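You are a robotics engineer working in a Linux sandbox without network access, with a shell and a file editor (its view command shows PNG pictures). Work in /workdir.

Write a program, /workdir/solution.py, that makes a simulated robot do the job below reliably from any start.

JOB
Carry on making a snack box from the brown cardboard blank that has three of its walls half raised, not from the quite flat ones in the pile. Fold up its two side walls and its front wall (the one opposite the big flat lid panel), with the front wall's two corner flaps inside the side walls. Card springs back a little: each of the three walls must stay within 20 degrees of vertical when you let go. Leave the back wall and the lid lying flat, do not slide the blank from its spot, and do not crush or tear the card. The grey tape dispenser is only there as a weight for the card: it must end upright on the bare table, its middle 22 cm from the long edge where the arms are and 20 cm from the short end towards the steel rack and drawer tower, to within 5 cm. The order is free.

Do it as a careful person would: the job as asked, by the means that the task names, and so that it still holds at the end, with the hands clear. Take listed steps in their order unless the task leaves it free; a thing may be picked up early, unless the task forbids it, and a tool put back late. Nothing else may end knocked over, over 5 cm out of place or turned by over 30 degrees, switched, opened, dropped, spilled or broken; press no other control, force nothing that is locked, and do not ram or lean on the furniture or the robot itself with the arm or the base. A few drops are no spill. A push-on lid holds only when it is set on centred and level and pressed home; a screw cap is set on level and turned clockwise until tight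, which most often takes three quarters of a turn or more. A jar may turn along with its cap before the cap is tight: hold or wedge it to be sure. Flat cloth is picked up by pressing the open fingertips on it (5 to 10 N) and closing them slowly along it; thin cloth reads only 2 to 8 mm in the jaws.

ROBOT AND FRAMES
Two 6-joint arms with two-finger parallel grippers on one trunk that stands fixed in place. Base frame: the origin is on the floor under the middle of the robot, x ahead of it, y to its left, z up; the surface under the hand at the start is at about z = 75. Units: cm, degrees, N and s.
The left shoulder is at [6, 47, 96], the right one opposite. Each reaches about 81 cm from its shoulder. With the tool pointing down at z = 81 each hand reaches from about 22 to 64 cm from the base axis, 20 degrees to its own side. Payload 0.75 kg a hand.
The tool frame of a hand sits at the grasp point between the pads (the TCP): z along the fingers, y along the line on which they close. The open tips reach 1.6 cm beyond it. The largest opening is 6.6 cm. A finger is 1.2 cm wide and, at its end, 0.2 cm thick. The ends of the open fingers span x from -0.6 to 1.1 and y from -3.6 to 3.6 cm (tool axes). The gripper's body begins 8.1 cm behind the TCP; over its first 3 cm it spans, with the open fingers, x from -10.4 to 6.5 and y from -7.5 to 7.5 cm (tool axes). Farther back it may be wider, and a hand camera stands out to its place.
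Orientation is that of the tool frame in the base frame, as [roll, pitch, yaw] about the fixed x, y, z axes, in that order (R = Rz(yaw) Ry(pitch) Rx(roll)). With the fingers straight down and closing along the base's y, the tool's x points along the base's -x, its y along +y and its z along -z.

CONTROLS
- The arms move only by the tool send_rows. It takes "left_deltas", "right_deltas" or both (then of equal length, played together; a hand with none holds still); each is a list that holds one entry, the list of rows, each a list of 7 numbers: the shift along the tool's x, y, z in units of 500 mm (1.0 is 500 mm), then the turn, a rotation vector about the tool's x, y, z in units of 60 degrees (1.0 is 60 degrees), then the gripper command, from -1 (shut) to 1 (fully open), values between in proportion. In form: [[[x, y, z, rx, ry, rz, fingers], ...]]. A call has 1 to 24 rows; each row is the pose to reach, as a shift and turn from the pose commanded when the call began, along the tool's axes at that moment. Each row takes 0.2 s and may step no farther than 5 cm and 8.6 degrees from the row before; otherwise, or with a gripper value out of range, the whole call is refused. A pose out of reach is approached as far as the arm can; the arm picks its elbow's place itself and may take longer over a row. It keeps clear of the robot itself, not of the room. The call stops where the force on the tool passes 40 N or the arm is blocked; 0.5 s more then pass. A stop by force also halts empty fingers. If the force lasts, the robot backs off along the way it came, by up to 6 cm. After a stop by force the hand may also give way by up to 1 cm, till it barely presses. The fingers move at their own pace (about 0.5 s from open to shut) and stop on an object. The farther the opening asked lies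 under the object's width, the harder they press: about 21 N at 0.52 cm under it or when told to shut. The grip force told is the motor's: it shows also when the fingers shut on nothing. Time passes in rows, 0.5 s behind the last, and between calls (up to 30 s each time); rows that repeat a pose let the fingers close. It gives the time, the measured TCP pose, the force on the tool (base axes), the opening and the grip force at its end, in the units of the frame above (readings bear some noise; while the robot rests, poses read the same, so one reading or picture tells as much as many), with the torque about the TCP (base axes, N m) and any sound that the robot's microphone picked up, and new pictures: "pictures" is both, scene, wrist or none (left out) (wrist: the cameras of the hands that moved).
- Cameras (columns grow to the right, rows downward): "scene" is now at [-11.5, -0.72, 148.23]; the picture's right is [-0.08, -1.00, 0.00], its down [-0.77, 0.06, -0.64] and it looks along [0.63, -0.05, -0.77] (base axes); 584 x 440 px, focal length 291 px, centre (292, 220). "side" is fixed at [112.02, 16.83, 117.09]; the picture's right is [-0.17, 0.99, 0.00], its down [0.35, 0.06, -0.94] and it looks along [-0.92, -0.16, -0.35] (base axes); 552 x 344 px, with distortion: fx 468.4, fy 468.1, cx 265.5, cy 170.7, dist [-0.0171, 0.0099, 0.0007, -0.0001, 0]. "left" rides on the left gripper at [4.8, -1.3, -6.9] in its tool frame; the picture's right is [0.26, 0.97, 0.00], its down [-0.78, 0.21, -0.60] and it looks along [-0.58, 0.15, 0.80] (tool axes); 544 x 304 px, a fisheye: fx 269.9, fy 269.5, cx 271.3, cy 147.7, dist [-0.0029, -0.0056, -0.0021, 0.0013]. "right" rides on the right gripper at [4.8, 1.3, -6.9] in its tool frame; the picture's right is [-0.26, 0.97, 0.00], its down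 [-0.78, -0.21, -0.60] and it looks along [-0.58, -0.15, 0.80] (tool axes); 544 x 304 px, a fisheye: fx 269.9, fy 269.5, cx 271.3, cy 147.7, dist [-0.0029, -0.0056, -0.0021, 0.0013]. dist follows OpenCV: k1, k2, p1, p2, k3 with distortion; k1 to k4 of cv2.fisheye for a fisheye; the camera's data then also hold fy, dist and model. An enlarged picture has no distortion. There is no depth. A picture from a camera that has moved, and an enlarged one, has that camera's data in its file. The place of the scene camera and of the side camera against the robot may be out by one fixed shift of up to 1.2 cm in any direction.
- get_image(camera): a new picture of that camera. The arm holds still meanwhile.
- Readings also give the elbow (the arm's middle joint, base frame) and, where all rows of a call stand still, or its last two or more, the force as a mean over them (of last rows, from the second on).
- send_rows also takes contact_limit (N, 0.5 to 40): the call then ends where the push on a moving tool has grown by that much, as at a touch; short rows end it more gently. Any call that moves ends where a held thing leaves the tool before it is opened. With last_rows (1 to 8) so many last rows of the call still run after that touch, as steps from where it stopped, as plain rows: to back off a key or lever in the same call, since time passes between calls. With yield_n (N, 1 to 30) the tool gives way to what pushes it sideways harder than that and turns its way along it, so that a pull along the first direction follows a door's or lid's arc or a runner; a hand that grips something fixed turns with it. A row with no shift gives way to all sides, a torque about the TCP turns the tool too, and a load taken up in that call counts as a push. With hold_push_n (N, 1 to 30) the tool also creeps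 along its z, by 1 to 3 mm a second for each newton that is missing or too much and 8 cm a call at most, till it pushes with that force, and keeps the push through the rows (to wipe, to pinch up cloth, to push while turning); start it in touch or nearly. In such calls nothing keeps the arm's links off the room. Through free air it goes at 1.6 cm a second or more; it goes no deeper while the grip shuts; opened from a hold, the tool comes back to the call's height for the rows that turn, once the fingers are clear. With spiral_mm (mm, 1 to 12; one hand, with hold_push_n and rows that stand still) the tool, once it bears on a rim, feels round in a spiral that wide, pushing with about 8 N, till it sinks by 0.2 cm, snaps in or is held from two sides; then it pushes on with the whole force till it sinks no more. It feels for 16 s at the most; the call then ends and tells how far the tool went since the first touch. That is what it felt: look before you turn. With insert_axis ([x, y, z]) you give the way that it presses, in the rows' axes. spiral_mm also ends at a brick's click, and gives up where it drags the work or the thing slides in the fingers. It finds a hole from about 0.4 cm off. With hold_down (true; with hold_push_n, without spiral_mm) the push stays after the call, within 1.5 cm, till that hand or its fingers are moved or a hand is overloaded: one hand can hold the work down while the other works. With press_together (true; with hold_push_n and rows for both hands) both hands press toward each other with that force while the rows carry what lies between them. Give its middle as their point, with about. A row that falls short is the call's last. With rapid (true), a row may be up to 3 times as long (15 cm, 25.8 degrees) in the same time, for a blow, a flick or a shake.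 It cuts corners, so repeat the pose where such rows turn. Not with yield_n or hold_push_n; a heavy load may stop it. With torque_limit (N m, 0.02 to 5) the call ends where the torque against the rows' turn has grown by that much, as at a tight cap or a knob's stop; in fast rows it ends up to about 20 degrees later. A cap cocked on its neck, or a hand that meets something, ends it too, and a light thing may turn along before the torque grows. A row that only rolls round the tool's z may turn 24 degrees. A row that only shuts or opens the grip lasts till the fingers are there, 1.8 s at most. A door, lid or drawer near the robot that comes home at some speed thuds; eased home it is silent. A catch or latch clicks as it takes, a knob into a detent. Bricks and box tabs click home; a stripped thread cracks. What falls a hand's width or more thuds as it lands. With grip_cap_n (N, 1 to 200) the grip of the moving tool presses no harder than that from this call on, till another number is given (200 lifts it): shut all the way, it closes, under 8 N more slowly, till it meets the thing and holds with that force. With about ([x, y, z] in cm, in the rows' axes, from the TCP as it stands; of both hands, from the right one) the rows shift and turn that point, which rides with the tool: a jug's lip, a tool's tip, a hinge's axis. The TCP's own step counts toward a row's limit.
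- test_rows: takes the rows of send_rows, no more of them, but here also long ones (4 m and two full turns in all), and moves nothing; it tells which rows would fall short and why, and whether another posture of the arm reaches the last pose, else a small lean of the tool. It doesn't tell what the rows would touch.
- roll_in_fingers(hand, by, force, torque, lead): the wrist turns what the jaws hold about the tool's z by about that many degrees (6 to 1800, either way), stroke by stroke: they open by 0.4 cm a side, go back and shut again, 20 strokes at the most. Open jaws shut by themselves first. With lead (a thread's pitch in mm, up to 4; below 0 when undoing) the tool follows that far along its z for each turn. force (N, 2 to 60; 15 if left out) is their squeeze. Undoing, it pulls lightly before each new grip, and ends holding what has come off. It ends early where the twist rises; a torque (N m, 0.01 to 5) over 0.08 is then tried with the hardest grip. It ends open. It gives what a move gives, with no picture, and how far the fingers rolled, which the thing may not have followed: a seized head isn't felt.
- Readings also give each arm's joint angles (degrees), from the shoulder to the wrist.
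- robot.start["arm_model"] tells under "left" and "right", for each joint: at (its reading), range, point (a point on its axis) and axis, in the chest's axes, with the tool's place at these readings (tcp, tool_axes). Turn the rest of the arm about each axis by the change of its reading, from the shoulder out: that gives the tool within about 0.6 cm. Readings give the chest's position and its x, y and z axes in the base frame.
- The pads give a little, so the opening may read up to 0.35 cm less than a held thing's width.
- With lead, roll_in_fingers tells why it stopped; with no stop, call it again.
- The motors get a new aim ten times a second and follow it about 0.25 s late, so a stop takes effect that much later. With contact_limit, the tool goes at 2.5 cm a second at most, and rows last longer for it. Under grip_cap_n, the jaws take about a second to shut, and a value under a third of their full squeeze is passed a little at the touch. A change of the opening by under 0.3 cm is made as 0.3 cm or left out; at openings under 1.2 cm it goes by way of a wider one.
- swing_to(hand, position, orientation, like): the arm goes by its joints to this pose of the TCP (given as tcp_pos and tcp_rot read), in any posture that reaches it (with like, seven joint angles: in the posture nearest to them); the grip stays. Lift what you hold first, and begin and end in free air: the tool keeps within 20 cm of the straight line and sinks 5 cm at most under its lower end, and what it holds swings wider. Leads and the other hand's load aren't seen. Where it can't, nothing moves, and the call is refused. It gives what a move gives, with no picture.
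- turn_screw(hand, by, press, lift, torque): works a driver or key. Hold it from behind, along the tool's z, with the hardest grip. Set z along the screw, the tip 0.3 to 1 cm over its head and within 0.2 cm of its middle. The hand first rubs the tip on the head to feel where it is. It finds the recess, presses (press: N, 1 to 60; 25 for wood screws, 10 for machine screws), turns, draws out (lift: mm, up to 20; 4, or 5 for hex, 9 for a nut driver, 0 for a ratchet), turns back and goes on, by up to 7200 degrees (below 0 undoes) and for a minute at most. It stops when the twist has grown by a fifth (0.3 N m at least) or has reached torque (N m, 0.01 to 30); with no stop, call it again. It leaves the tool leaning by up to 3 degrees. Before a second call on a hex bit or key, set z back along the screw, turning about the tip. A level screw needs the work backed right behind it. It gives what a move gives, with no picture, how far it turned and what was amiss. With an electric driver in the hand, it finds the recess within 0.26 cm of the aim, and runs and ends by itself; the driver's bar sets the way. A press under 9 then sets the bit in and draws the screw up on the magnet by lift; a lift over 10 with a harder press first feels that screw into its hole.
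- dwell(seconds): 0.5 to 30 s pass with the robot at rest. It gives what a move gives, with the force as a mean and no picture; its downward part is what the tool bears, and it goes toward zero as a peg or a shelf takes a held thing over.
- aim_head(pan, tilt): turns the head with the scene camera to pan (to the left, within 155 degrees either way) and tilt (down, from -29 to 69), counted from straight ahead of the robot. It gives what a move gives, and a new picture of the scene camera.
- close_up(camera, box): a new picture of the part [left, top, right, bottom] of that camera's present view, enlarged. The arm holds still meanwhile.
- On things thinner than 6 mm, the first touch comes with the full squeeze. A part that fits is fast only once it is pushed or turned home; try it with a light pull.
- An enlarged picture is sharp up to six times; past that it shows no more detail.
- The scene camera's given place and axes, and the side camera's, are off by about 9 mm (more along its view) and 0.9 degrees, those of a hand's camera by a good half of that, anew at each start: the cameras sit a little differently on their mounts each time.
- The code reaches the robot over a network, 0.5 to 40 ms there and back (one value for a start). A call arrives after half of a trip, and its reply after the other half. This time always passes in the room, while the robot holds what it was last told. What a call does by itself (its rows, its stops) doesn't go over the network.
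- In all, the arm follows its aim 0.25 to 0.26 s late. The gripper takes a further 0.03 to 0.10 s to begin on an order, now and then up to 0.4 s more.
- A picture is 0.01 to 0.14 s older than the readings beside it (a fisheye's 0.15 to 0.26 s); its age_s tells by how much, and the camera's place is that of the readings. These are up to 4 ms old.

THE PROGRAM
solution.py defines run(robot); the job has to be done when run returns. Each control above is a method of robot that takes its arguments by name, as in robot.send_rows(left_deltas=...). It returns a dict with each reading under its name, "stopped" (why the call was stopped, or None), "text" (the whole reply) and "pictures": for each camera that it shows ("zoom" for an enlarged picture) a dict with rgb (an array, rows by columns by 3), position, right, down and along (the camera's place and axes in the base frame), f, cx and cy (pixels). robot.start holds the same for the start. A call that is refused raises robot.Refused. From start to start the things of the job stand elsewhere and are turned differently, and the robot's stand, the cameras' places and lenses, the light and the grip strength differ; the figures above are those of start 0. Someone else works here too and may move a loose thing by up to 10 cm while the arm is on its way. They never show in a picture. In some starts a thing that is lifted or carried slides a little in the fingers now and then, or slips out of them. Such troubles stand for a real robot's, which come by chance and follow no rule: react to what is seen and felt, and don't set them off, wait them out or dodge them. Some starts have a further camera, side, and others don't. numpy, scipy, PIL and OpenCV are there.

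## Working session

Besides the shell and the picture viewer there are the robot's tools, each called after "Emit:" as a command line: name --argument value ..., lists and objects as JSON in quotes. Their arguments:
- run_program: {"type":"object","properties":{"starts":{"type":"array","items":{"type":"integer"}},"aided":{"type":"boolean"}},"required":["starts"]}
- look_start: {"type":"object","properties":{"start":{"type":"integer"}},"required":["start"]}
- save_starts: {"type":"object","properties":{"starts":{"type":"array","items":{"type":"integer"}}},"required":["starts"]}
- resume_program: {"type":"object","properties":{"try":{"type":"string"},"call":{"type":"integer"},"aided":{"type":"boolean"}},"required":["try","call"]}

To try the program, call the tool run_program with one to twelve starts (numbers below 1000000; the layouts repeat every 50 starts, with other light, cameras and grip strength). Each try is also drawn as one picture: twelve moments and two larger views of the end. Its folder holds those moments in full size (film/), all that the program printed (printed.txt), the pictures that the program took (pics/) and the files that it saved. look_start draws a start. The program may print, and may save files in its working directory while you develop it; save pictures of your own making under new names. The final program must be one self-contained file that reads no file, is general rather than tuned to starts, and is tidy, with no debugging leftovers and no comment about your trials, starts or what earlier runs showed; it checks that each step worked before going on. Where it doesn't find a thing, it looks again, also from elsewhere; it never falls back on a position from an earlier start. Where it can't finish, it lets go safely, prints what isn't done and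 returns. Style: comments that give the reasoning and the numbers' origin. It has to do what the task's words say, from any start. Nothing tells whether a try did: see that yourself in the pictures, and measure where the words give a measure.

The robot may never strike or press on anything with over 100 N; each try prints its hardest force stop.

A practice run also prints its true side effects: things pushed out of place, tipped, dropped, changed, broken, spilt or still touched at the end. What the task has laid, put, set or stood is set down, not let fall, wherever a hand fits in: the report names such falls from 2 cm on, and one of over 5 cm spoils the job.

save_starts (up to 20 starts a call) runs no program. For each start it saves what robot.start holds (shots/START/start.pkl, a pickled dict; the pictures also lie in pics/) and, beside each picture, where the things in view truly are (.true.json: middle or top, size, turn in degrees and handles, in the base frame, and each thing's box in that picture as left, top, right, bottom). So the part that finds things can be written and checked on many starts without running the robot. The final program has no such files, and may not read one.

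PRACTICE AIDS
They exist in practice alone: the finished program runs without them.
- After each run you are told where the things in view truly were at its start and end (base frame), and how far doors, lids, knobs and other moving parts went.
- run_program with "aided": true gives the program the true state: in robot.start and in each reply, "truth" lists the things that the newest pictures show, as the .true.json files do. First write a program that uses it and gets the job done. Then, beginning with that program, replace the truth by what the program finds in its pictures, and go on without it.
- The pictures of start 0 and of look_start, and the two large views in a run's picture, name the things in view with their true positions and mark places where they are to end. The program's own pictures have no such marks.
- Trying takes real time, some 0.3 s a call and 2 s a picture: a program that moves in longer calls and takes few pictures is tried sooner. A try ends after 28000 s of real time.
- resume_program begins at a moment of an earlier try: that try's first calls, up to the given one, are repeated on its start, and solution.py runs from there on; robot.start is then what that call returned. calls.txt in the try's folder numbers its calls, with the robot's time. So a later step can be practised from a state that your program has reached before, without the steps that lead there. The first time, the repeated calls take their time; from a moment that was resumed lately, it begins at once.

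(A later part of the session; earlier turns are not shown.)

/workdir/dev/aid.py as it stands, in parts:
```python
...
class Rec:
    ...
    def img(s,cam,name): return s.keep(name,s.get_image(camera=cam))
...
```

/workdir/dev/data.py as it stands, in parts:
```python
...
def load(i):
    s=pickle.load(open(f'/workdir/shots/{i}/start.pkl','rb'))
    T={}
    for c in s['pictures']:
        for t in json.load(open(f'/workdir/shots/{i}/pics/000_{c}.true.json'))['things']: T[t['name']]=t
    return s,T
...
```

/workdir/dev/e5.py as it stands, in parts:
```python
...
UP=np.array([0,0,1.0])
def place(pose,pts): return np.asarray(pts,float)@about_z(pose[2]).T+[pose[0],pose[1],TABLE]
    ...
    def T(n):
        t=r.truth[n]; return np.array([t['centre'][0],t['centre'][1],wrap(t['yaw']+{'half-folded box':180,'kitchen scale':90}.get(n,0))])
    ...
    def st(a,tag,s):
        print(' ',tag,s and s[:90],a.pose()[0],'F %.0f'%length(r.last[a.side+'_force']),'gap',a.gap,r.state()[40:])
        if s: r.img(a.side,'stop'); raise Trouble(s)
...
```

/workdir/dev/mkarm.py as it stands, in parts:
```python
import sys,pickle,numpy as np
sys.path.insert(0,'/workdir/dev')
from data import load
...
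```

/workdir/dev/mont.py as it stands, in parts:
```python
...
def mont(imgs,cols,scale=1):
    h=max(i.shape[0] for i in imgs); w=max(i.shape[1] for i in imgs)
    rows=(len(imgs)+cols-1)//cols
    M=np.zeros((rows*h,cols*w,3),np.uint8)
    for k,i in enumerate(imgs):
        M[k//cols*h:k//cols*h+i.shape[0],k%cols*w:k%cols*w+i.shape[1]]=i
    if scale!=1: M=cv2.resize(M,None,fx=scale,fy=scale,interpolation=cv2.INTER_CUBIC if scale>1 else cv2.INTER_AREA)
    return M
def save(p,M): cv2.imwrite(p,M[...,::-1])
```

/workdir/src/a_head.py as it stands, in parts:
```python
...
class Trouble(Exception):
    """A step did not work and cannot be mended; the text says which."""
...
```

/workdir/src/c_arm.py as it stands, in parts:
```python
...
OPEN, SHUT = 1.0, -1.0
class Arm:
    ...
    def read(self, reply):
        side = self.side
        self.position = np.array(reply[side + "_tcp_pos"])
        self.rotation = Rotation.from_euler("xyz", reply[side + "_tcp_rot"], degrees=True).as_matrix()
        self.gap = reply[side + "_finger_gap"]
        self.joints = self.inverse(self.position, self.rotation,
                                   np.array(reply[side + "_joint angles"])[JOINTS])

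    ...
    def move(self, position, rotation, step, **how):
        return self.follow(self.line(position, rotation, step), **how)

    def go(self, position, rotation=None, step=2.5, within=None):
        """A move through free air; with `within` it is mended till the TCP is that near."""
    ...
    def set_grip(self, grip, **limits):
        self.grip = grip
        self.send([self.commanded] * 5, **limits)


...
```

```bash
cd /workdir; ls; ls src dev runs
```

```text
dev
pics
runs
shots
solution.py
src
start0
view
dev:
aid.py
cam.py
cams0.pkl
data.py
e1.py
e2.py
e3.py
e4.py
e5.py
e6.py
e7.py
e8.py
explib.py
kin.py
mkarm.py
mont.py
showlog.py

runs:
002_start5
005_start0
006_start0
007_start1
007_start2
007_start3
008_start0
009_start0
010_start0
011_start9
012_start9
013_start59
013_start9
014_start0
014_start16
015_start9
016_start24
016_start25

src:
a_head.py
c_arm.py
```

```bash
cd /workdir; cat src/a_head.py src/c_arm.py
```

```text
"""Fold up three walls of a half-folded snack box, then put the tape dispenser on its spot.

All lengths are in cm and all angles in degrees.
"""
import cv2
import numpy as np
from scipy.spatial.transform import Rotation


# ---------------------------------------------------------------- small tools

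class Trouble(Exception):
    """A step did not work and cannot be mended; the text says which."""


def turn(vector):
    """The rotation matrix of a rotation vector."""
    return Rotation.from_rotvec(vector, degrees=True).as_matrix()


def turn_of(matrix):
    """The rotation vector of a rotation matrix."""
    return Rotation.from_matrix(matrix).as_rotvec(degrees=True)


def about_z(angle):
    return turn([0.0, 0.0, angle])


def wrap(angle, period=360.0):
    return (angle + period / 2) % period - period / 2


def length(vector):
    return float(np.linalg.norm(vector))


def leaning(heading, lean):
    """The tool's axes when the fingers point down and `lean` degrees towards `heading`.

    The jaws close level and across the heading; the hand camera is on the trailing side.
    """
    return about_z(heading) @ turn([0.0, 180.0 - lean, 0.0])


# ---------------------------------------------------------------- the arms

JOINTS = [0, 1, 3, 4, 5, 6]     # of the seven readings, the third is no joint
SHOULDER, ELBOW = 1, 2
# A joint rests short of its command by a bias (gravity) and by a dead band (friction) against
# the way it last moved. Both are measured in free air; the bias is learnt anew after each move.
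JOINT_BIAS = np.array([0.0, -0.45, 0.15, -0.45, -0.7, 0.6])
JOINT_BAND = np.array([0.18, 1.08, 0.58, 0.36, 0.35, 0.32])
# The dispenser's weight turns each joint by this much per cm that a degree of it lifts the TCP.
JOINT_SAG = np.array([0.0, 1.3, 0.7, 0.5, 1.2, 0.0])
TIP = 1.6                       # the fingertips reach this far beyond the TCP
OPEN, SHUT = 1.0, -1.0


class Arm:
    """One arm, moved by poses of its tool in the frame of the scene camera's measurements.

    The readings come from the motors and are off the true hand; `shift` and `twist` hold what
    the hand camera last found that difference to be.
    """

    def __init__(self, robot, side):
        self.robot, self.side = robot, side
        model, chest = robot.start["arm_model"][side], np.array(robot.start["chest position"])
        self.zero = np.array(model["at"])[JOINTS]
        self.limits = np.array(model["range"])[JOINTS]
        self.points = np.array(model["point"])[JOINTS] + chest
        self.axes = np.array([a / np.linalg.norm(a) for a in np.array(model["axis"])[JOINTS]])
        self.tool = np.array(model["tcp"]) + chest, turn(turn_of(np.array(model["tool_axes"]).T))
        self.shoulder, elbow, wrist = self.points[[1, 2, 4]]
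        self.span = length(elbow - self.shoulder) + length(wrist - elbow)
        self.hand_length = length(self.tool[0] - wrist)
        self.shift, self.twist = np.zeros(3), np.eye(3)
        self.bias, self.way = JOINT_BIAS.copy(), np.zeros(6)
        self.load = 0.0             # the part of the dispenser's weight that the hand bears
        self.read(robot.start)
        self.grip = OPEN
        self.commanded = self.forward(self.joints + self.bias)[:2]

    def read(self, reply):
        side = self.side
        self.position = np.array(reply[side + "_tcp_pos"])
        self.rotation = Rotation.from_euler("xyz", reply[side + "_tcp_rot"], degrees=True).as_matrix()
        self.gap = reply[side + "_finger_gap"]
        self.joints = self.inverse(self.position, self.rotation,
                                   np.array(reply[side + "_joint angles"])[JOINTS])

    def pose(self):
        return self.position + self.shift, self.rotation @ self.twist

    def forward(self, joints):
        """The tool's position, axes and Jacobian at these joint angles."""
        rotation, offset, axes, points = np.eye(3), np.zeros(3), [], []
        for axis, point, angle in zip(self.axes, self.points, joints - self.zero):
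            axes.append(rotation @ axis)
            points.append(rotation @ point + offset)
            step = turn(axis * angle)
            offset = offset + rotation @ (point - step @ point)
            rotation = rotation @ step
        position = rotation @ self.tool[0] + offset
        jacobian = np.vstack([np.radians(np.cross(axes, position - np.array(points)).T),
                              np.transpose(axes)])
        return position, rotation @ self.tool[1], jacobian

    def inverse(self, position, rotation, joints):
        """The joint angles near `joints` for a pose; a little damping keeps a stretched arm tame."""
        for _ in range(30):
            here, axes, jacobian = self.forward(joints)
            miss = np.r_[position - here, turn_of(rotation @ axes.T)]
            step = np.linalg.solve(jacobian.T @ jacobian + 1e-5 * np.eye(6), jacobian.T @ miss)
            joints = joints + step * min(1.0, 15.0 / (np.abs(step).max() + 1e-9))
            joints = np.clip(joints, *self.limits.T)
            if np.abs(step).max() < 1e-3:
                break
        return joints

    def slack(self, position, rotation):
        """How far the wrist stays inside the reach of the stretched arm at this pose."""
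        wrist = position - self.shift - self.hand_length * (rotation @ self.twist.T)[:, 2]
        return self.span - length(wrist - self.shoulder)

    def command_for(self, joints):
        """The pose to command so that the joints come to rest at these angles."""
        sag = self.load * JOINT_SAG * self.forward(joints)[2][2]
        band = self.way * JOINT_BAND * (1 + 0.35 * self.load)
        return self.forward(joints + self.bias + band + sag)[:2]

    def send(self, commands, **limits):
        """Play commanded poses as rows; returns why they were stopped, or None."""
        for first in range(0, len(commands), 24):
            here, axes = self.commanded
            part = commands[first:first + 24]
            rows = [np.r_[axes.T @ (p - here) / 50, turn_of(axes.T @ r) / 60, self.grip].tolist()
                    for p, r in part]
            reply = self.robot.send_rows(**{self.side + "_deltas": [rows]}, **limits)
            self.read(reply)
            if reply["stopped"]:
                self.commanded = self.position, self.rotation       # a stop sets it so
                return reply["stopped"]
            self.commanded = part[-1]
        return None

    def follow(self, path, learn=False, load=None, ease=False, **limits):
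        """Pass through these joint angles, each joint commanded ahead by what it is going to lag.

        `learn` is for free air: what the joints miss at the end is taken into their bias.
        `load` is the part of the dispenser's weight that the hand is to bear at the end.
        With `ease`, shoulder and elbow are left in the middle of their dead bands.
        """
        loads = np.linspace(self.load, self.load if load is None else load, len(path))
        commands = [self.commanded]
        for last, aim, self.load in zip(path, path[1:], loads[1:]):
            self.way = np.where(np.abs(aim - last) > 0.1 / len(path), np.sign(aim - last), self.way)
            if ease and aim is path[-1]:
                self.way[SHOULDER] = 0
            commands += in_rows(commands[-1], self.command_for(aim))
        if ease:
            self.way[ELBOW] = 0
        # Two rows on the spot let the soft joints come to rest before they are read.
        commands += in_rows(commands[-1], self.command_for(path[-1])) * 2
        before = self.joints  # DEV
        stopped = self.send(commands[1:], **limits)
        LOG.append(dict(side=self.side, aim=path[-1], got=self.joints, before=before, bias=self.bias.copy(), way=self.way.copy(), load=self.load, lever=self.forward(path[-1])[2][2], learn=learn, stopped=stopped, err=self.position - self.forward(path[-1])[0], t=self.robot.last["time_s"], force=self.robot.last[self.side + "_force"], slack=self.slack(*self.pose()), n=len(path), cmd=self.inverse(*commands[-1], path[-1])))  # DEV
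        if learn and not stopped:
            self.bias += 0.7 * np.clip(path[-1] - self.joints, -1.5, 1.5)
        return stopped

    def line(self, position, rotation, step):
        """The joint angles along the straight way to a pose, about `step` cm apart."""
        shift = np.asarray(position, float) - self.shift - self.position
        swing = turn_of(self.rotation.T @ rotation @ self.twist.T)
        count = int(max(length(shift) / step, length(swing) / max(2 * step, 2.0))) + 1
        path = [self.joints]
        for part in np.arange(1, count + 1) / count:
            path.append(self.inverse(self.position + part * shift,
                                     self.rotation @ turn(part * swing), path[-1]))
        return path

    def arc(self, start, wrist_joints, rotation, step):
        """The joint angles on the way on which the first three joints run evenly to new angles
        while the hand turns evenly to `rotation`; each turns by about `step` degrees at a time."""
        first = self.forward(start)[1]
        change, swing = wrist_joints - start[:3], turn_of(first.T @ rotation @ self.twist.T)
        count = int(max(np.abs(change).max(), length(swing) / 3) / step) + 1
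        path = [start]
        for part in np.arange(1, count + 1) / count:
            joints = np.r_[start[:3] + part * change, path[-1][3:]]
            position, axes, _ = self.forward(joints)
            wanted = first @ turn(part * swing)
            path.append(self.inverse(position + self.hand_length * (wanted - axes)[:, 2], wanted, joints))
        return path

    def move(self, position, rotation, step, **how):
        return self.follow(self.line(position, rotation, step), **how)

    def go(self, position, rotation=None, step=2.5, within=None):
        """A move through free air; with `within` it is mended till the TCP is that near."""
        rotation = self.pose()[1] if rotation is None else rotation
        stops = 0
        for _ in range(5):
            stopped = self.move(position, rotation, step, learn=True)
            if stopped:
                stops += 1
                print("stopped", stopped)  # DEV
                if stops > 2:
                    raise Trouble(f"the {self.side} arm was stopped: {stopped}")
            elif within is None or length(self.pose()[0] - position) < within:
                break

    def set_grip(self, grip, **limits):
        self.grip = grip
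        self.send([self.commanded] * 5, **limits)


def in_rows(start, end):
    """The way between two commanded poses, cut to the 5 cm and 8.6 degrees allowed to a row."""
    swing = turn_of(start[1].T @ end[1])
    count = int(max(length(end[0] - start[0]) / 4.8, length(swing) / 8.3)) + 1
    return [(start[0] + part * (end[0] - start[0]), start[1] @ turn(part * swing))
            for part in np.arange(1, count + 1) / count]
```

```bash
cd /workdir; cat dev/aid.py dev/e5.py dev/cam.py dev/data.py dev/mont.py
```

```text
import pickle
np.set_printoptions(suppress=True,precision=2,linewidth=200)
class Rec:
    """wraps the robot, keeps last reply, saves pictures with readings"""
    def __init__(s,r): s._r=r; s.start=r.start; s.Refused=r.Refused; s.last=r.start; s.truth={}; s.note(r.start); s.n=0
    def note(s,rep):
        for t in rep.get('truth') or []: s.truth[t['name']]=t
    def __getattr__(s,n):
        f=getattr(s._r,n)
        def g(**kw):
            rep=f(**kw); s.note(rep)
            if 'left_tcp_pos' in rep: s.last=rep
            return rep
        return g
    def keep(s,name,rep,**extra):
        pickle.dump({'reply':rep,'last':{k:v for k,v in s.last.items() if k not in('pictures','truth')},'truth':dict(s.truth),**extra},open(name+'.pkl','wb')); return rep
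    def img(s,cam,name): return s.keep(name,s.get_image(camera=cam))
    def zoom(s,cam,box,name): return s.keep(name,s.close_up(camera=cam,box=[int(b) for b in box]))
    def state(s):
        T=s.truth
        o=[f"{k}={T[n]['now']}" for k,n in [('F','front wall'),('L','left wall'),('R','right wall'),('fl','front left corner flap'),('fr','front right corner flap')] if n in T]
        o+=[f"{k}={T[n]['centre']},{T[n]['yaw']},{T[n]['tilt']}" for k,n in [('box','half-folded box'),('disp','tape dispenser'),('scale','kitchen scale')] if n in T]
        return ' '.join(o)
def show(a,p,R,tag=''):
    q,Q=a.pose(); print(tag,a.side[0],np.array(p),'err',q-p,turn_of(Q@R.T).round(1),'gap',a.gap,'slack %.1f'%a.slack(p,R))
def proj(c,P):
    d=np.array(P,float)-c['position']
    return np.array([c['cx']+c['f']*(d@c['right'])/(d@c['along']),c['cy']+c['f']*(d@c['down'])/(d@c['along'])])
LOG=[]
TABLE=75.0
UP=np.array([0,0,1.0])
def place(pose,pts): return np.asarray(pts,float)@about_z(pose[2]).T+[pose[0],pose[1],TABLE]
def way(a): return about_z(a)[:,0]
WALLS={'front':(180,6.0,7.0),'right':(-90,8.0,6.6),'left':(90,8.0,6.6)}
def lean_for(arm,point,heading,least,most,want=6):
    for lean in np.arange(least,most+1,5):
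        R=leaning(heading,lean)
        if arm.slack(point-TIP*R[:,2],R)>=want: break
    return R
def run(robot):
    try: job(robot)
    finally: pickle.dump(LOG,open('log.pkl','wb'))
def job(robot):
    r=Rec(robot); A={h:Arm(r,h) for h in('left','right')}; L,Ra=A['left'],A['right']
    def park(a):
        p,R=a.pose()
        if p[2]<90: a.go([p[0],p[1],91] ,R) if a.slack(np.array([p[0],p[1],91]),R)>4 else a.go(p+[0,0,91-p[2]]+0.08*np.r_[(a.shoulder-p)[:2],0],R)
        a.go([30,38 if a is L else -38,100],leaning(0,0),step=3.5)
    def T(n):
        t=r.truth[n]; return np.array([t['centre'][0],t['centre'][1],wrap(t['yaw']+{'half-folded box':180,'kitchen scale':90}.get(n,0))])
    park(L); park(Ra)
    cam=r.keep('scene',r.aim_head(pan=3,tilt=52))['pictures']['scene']
    def zoom(name,pts,m=4):
        uv=np.array([proj(cam,p) for p in pts]); r.zoom('scene',[*(uv.min(0)-m),*(uv.max(0)+m)],name)
    def rect(x0,x1,y0,y1): return [[x,y,z] for x in(x0,x1) for y in(y0,y1) for z in(0,3)]
    zoom('wide0',place([0,0,0],rect(20,85,-35,48)))
    B=T('half-folded box'); B0=B.copy()
    zoom('blank0',place(B,rect(-11,31,-15,15))); zoom('table0',place(B,rect(-28,28,8,50)))
    G=place(B,[-3,26,0])
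    def look(a,p,R,name):
        a.go(p,R); r.img(a.side,name)
    for name,a,head in(('front',Ra,25),('right',Ra,60),('left',L,-65)):
        B=T('half-folded box'); out,dist,h=WALLS[name]; o=way(B[2]+out); hinge=place(B,[0,0,0])+dist*o
        if name=='front': look(a,place(B,[-11,-2,15]),leaning(10,10),'look_front')
        if name=='right': look(a,place(B,[-6,-13,14]),leaning(50,15),'look_right')
        if name=='left':
            p=place(B,[-6,15,14]); look(a,p,lean_for(a,p,-55,15,40,4),'look_left')
        phi=np.radians(88); end=hinge+5.1*(np.cos(phi)*o+np.sin(phi)*UP); R=lean_for(a,end,head,25,50)
        corners=np.array([[x,y,TIP] for x in(-.5,.5) for y in(-.2,.2)])@R.T; c=corners[np.argmin(corners@o)]
        start=hinge+6.5*o+3.6*UP-c; end=end-c
        a.grip=SHUT; a.go(start+5*UP,R); a.go(start,R,within=0.3); zoom('tip_'+name,start+np.array(rect(-8,8,-8,8)))
        a.go(end+0.2*(start-end),R,step=0.7); a.move(end,R,0.3); show(a,end,R,name); print('  pushed',r.state())
        a.go(end+3*o,R,step=1); a.go(end+4*o+6*UP,R); a.grip=OPEN
        park(a); zoom('blank_'+name,place(B,rect(-11,31,-15,15))); print('  free',r.state())
    def pick(a,name,flip):
        D=T('tape dispenser'); head=wrap(D[2]+180*flip); at=[1.6,0,5.8] if flip else [0.9,0,5.6]; tip=place(D,at); R=lean_for(a,tip,head,20,60,12 if flip else 8); p=tip-TIP*R[:,2]
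        q=p-7*way(head)+11*UP; look(a,q,lean_for(a,q,head,10,40,4),name+'_top')
        look(a,p-6*way(head)+7*UP,R,name+'_far')
        D=T('tape dispenser'); tip2=place(D,at); print('  moved',tip2-tip); p=p+tip2-tip
        a.go(p+5*UP,R,step=1.5); a.go(p+2.5*UP,R,step=0.7); r.img(a.side,name+'_near'); st(a,'at',a.move(p,R,0.5)); show(a,p,R,name); r.img(a.side,name+'_at')
        a.set_grip(SHUT); st(a,'shut',None)
        return D,p,R
    def wrist(a,j): f=a.forward(np.r_[j,a.joints[3:]]); return f[0]-a.hand_length*f[1][:,2]
    def hoist(a,h,R,keep):
        q=a.joints; top=q[:3].copy()
        while wrist(a,top)[2]<wrist(a,q[:3])[2]+h: top[2]-=0.2
        while keep and wrist(a,top)[1]>wrist(a,q[:3])[1]: top[0]-=0.1
        a.way[1:3]=0,-1; up=a.arc(q,top,R,0.5); st(a,'load',a.follow(up[:5],load=1)); st(a,'up',a.follow(up[4:-1:2]+up[-1:],ease=True))
        return q,top
    def held(H,pose,z):
        D,p,R=H; Q=about_z(pose[2]-D[2]); return place(pose,[0,0,z])+Q@(p-place(D,[0,0,0])),Q@R
    def st(a,tag,s):
        print(' ',tag,s and s[:90],a.pose()[0],'F %.0f'%length(r.last[a.side+'_force']),'gap',a.gap,r.state()[40:])
        if s: r.img(a.side,'stop'); raise Trouble(s)
    def plan():
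        S=T('kitchen scale'); best=None
        for out,half in((180,11),(-90,8.5)):
            n=way(S[2]+out); need=half+2.9+0.8-n@(G-place(S,[0,0,0]))
            if best is None or need<best[0]: best=need,n,S[2]+out
        return S,*best
    S0,need,n,out=plan(); print('need',need,out)
    if need>3:
        face=G+(need-3.7)*n+0.9*UP; head=0
        R=lean_for(L,face,head,15,45)
        look(L,face+2*n-6*way(head)+11*UP,R,'look_scale')
        corners=np.array([[x,y,TIP] for x in(-.5,.5) for y in(-.2,.2)])@R.T; c=corners[np.argmin(corners@n)]
        L.grip=SHUT; L.go(face+2.5*n+4*UP-c,R); L.go(face+2.5*n-c,R,within=0.2,step=1)
        e=face-need/2*n-c; L.move(e,R,0.3); show(L,e,R,'scale'); L.go(e+2*n,R,step=1); L.go(e+2*n+8*UP,R); L.grip=OPEN; park(L)
        zoom('table2',place(B,rect(-28,28,8,50)))
        S,need,n,out=plan(); print('need',need,S-S0)
    a=Ra; H=pick(a,'pick1',0); D,p,R=H
    q,top=hoist(a,9,R,True); R1=about_z(90-D[2])@R; end=q[:3].copy(); aim=LOG[-1]['aim']
    while wrist(a,end)[0]>B[0]-17: end[0]+=0.1
    sw=a.arc(aim,np.r_[end[0],top[1:]],R1,1.2); st(a,'swing',a.follow(sw))
    dn=a.arc(sw[-1],end,R1,0.5); st(a,'sink',a.follow(dn[:-6:2]+dn[-6:])); st(a,'unload',a.follow([dn[-1]]*5,load=0))
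    a.set_grip(OPEN); a.follow(a.arc(a.joints,a.joints[:3]-[0,4,4],R1,1)); st(a,'off',None); park(Ra); M=T('tape dispenser')
    zoom('wide1',place([0,0,0],rect(20,85,-35,48))); zoom('disp1',place(M,rect(-10,10,-8,8)),6); zoom('table1',place(B,rect(-28,28,8,50)))
    a=L; H=pick(L,'pick2',1); D,p,R=H
    hoist(a,3.5,R,False); r.img(a.side,'pick2_held')
    head=wrap(out+90+45,180)-45; head=-90 if abs(head)>45 else 0; yaw=head+180; F=np.r_[(G+max(need,0)*n)[:2],yaw]
    st(a,'there',L.move(*held(H,F+np.r_[2*n[:2],0],3.5),1.5))
    L.go(*held(H,F+np.r_[1.5*n[:2],0],1.9),step=1); L.go(*held(H,F,1.5),step=0.5); r.img(a.side,'put2_over'); st(a,'over',None)
    p,R=held(H,F,0.2); st(a,'down',a.move(p,R,0.3)); st(a,'unload',a.follow([LOG[-1]['aim']]*6,load=0))
    a.set_grip(OPEN); a.go(p+5*UP,R,step=1); r.img(a.side,'put2_after'); print('  put',F,r.state()[40:]); park(L)
    zoom('wide3',place([0,0,0],rect(20,85,-35,48))); zoom('table3',place(B,rect(-28,28,8,50))); zoom('disp3',place(F,rect(-10,10,-8,8)),6); zoom('blank3',place(B,rect(-11,31,-15,15)))
    print('END',r.state(),'e',length(T('tape dispenser')[:2]-G[:2]),'d',length((T('kitchen scale')-S0)[:2]))
import numpy as np, cv2, pickle
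from scipy.spatial.transform import Rotation as Rot
from scipy.optimize import least_squares
np.set_printoptions(suppress=True,precision=2,linewidth=200)
class Cam:
    def __init__(s,p):
        s.rgb=p['rgb']; s.pos=np.array(p['position'],float); s.R=Rot.from_matrix(np.array([p['right'],p['down'],p['along']])).as_matrix()
        s.f=np.array([p['f'],p.get('fy',p['f'])]); s.c=np.array([p['cx'],p['cy']]); s.model=p.get('model'); s.dist=p.get('dist')
    def moved(s,x):
        import copy; c=copy.copy(s); c.pos=s.pos+x[:3]; c.R=s.R@Rot.from_rotvec(x[3:6],degrees=True).as_matrix().T; return c
    def proj(s,P):
        d=(np.asarray(P,float)-s.pos)@s.R.T
        if s.model=='fisheye':
            r=np.hypot(d[...,0],d[...,1])+1e-9; t=np.arctan2(r,d[...,2]); k=s.dist
            xy=d[...,:2]*(t*(1+k[0]*t**2+k[1]*t**4+k[2]*t**6+k[3]*t**8)/r)[...,None]
        else: xy=d[...,:2]/d[...,2:]
        return xy*s.f+s.c-0.5
    def ray(s,uv):
        xy=(np.asarray(uv,float)+0.5-s.c)/s.f
        return np.concatenate([xy,np.ones_like(xy[...,:1])],-1)@s.R
    def plane(s,o,a,b,w,h):
        U,V=np.meshgrid(np.arange(w),np.arange(h)); P=np.array(o)+U[...,None]*np.array(a)+V[...,None]*np.array(b)
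        uv=s.proj(P).astype(np.float32); return cv2.remap(s.rgb,uv[...,0],uv[...,1],cv2.INTER_CUBIC)
def pic(path):
    return Cam(list(pickle.load(open(path,'rb'))['reply']['pictures'].values())[0])
def pnp(c,P,uv):
    f=lambda x: np.r_[(c.moved(x).proj(P)-uv).ravel(),x[:3]/1.0,x[3:]/2.0]
    r=least_squares(f,np.zeros(6)); print('pnp',r.x,'res',r.fun[:-6].round(1)); return c.moved(r.x)
def grid(im,x0,y0,sx,sy,step=1,lab=2):
    im=im.copy(); h,w=im.shape[:2]; ov=im.copy()
    for ax,(o,s,n) in enumerate(((x0,sx,w),(y0,sy,h))):
        a,b=sorted((o,o+s*n))
        for v in np.arange(np.ceil(a),b,step):
            k=int(round((v-o)/s)); p,q=((k,0),(k,h)) if ax==0 else ((0,k),(w,k))
            cv2.line(ov,p,q,(0,0,255),1)
            if v%lab==0: cv2.putText(im,'%g'%v,(p[0]+2,p[1]+10),0,0.4,(0,0,255),1);cv2.putText(ov,'%g'%v,(p[0]+2,p[1]+10),0,0.4,(0,0,255),1)
    return cv2.addWeighted(im,0.75,ov,0.25,0)
import pickle,json,os,numpy as np
def load(i):
    s=pickle.load(open(f'/workdir/shots/{i}/start.pkl','rb'))
    T={}
    for c in s['pictures']:
        for t in json.load(open(f'/workdir/shots/{i}/pics/000_{c}.true.json'))['things']: T[t['name']]=t
    return s,T
ALL=sorted(int(d) for d in os.listdir('/workdir/shots'))
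import sys,pickle,numpy as np,cv2
def mont(imgs,cols,scale=1):
    h=max(i.shape[0] for i in imgs); w=max(i.shape[1] for i in imgs)
    rows=(len(imgs)+cols-1)//cols
    M=np.zeros((rows*h,cols*w,3),np.uint8)
    for k,i in enumerate(imgs):
        M[k//cols*h:k//cols*h+i.shape[0],k%cols*w:k%cols*w+i.shape[1]]=i
    if scale!=1: M=cv2.resize(M,None,fx=scale,fy=scale,interpolation=cv2.INTER_CUBIC if scale>1 else cv2.INTER_AREA)
    return M
def save(p,M): cv2.imwrite(p,M[...,::-1])
```

```bash
cd /workdir; ls runs/016_start24; cat > dev/sheet.py <<'E'
import sys,pickle,numpy as np,cv2
sys.path.insert(0,'/workdir/dev')
from mont import *
def get(run,name):
    d=pickle.load(open(f'{run}/{name}.pkl','rb')); return list(d['reply']['pictures'].values())[0]['rgb']
if __name__=='__main__':
    run=sys.argv[1]; cols=int(sys.argv[2]); ims=[]
    for n in sys.argv[3:]:
        im=get(run,n).copy(); cv2.putText(im,n,(4,14),0,0.5,(255,0,255),1); ims.append(im)
    save('/workdir/view/s.png',mont(ims,cols))
E
python3 dev/sheet.py runs/016_start24 3 scene wide0 blank0 table0 tip_front blank3
```

```text
blank0.pkl
blank3.pkl
blank_front.pkl
blank_left.pkl
blank_right.pkl
calls.txt
disp1.pkl
disp3.pkl
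film
film.png
log.pkl
look_front.pkl
look_left.pkl
look_right.pkl
look_scale.pkl
pick1_at.pkl
pick1_far.pkl
pick1_near.pkl
pick1_top.pkl
pick2_at.pkl
pick2_far.pkl
pick2_held.pkl
pick2_near.pkl
pick2_top.pkl
pics
printed.txt
put2_after.pkl
put2_over.pkl
scene.pkl
solution.py
table0.pkl
table1.pkl
table2.pkl
table3.pkl
tip_front.pkl
tip_left.pkl
tip_right.pkl
wide0.pkl
wide1.pkl
wide3.pkl
```

View /workdir/view/s.png

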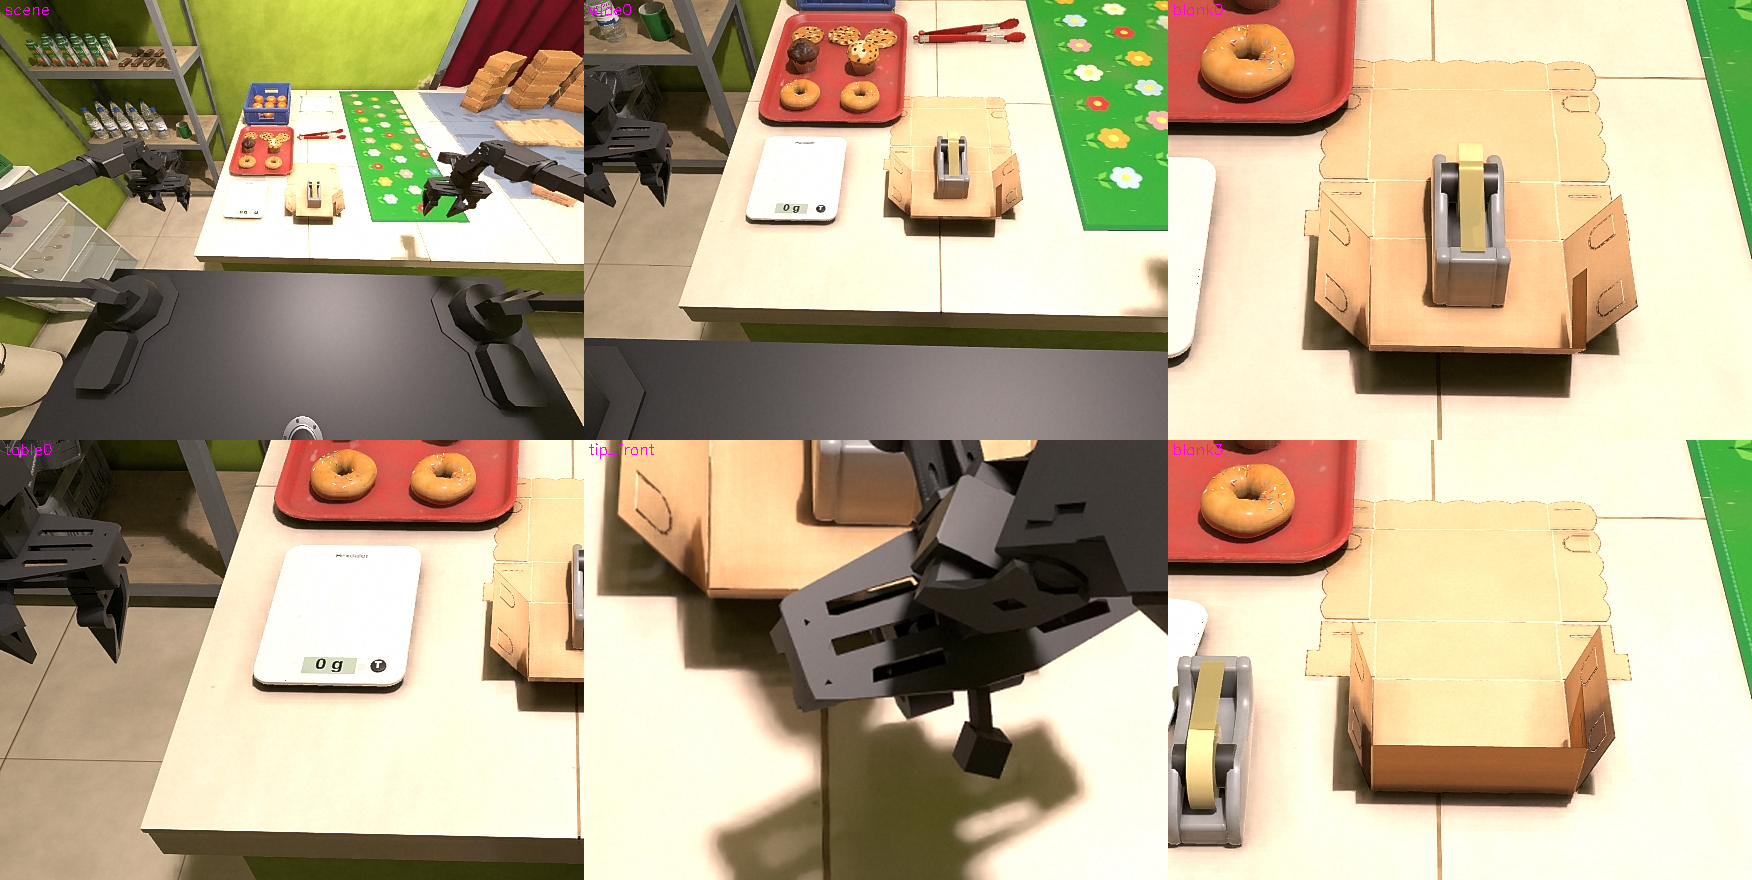

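```bash
cd /workdir; python3 - <<'E'
s=open('dev/e5.py').read()
s=s.replace("""        a.set_grip(SHUT); st(a,'shut',None)
        return D,p,R
""","""        a.set_grip(SHUT); st(a,'shut',None)
        for k in range(3):
            if 1.7<a.gap<2.05: break
            r.img(a.side,name+'_bad%d'%k); dz=0.6 if a.gap>2 else -0.7; a.set_grip(OPEN); a.go(p+3*UP,R,step=0.7)
            D2=T('tape dispenser'); p=p+dz*UP+place(D2,at)-place(D,at); D=D2; a.move(p,R,0.5); a.set_grip(SHUT); st(a,'reshut',None)
        return D,p,R
""")
s=s.replace("if s: r.img(a.side,'stop'); raise Trouble(s)","if s: r.img(a.side,'stop')\n        if s and (a.gap<1.5 or 'held' not in s): raise Trouble(s)")
s=s.replace("""    def st(a,tag,s):
        print(' ',tag,s and s[:90]""","""    def st(a,tag,s):
        if s or tag in('shut','reshut','swing','unload','over','off'): print(' ',tag,s and s[:90]""")
open('dev/e5.py','w').write(s)
E
cat src/a_head.py src/c_arm.py dev/aid.py dev/e5.py > solution.py
```

```text
(no output)
```

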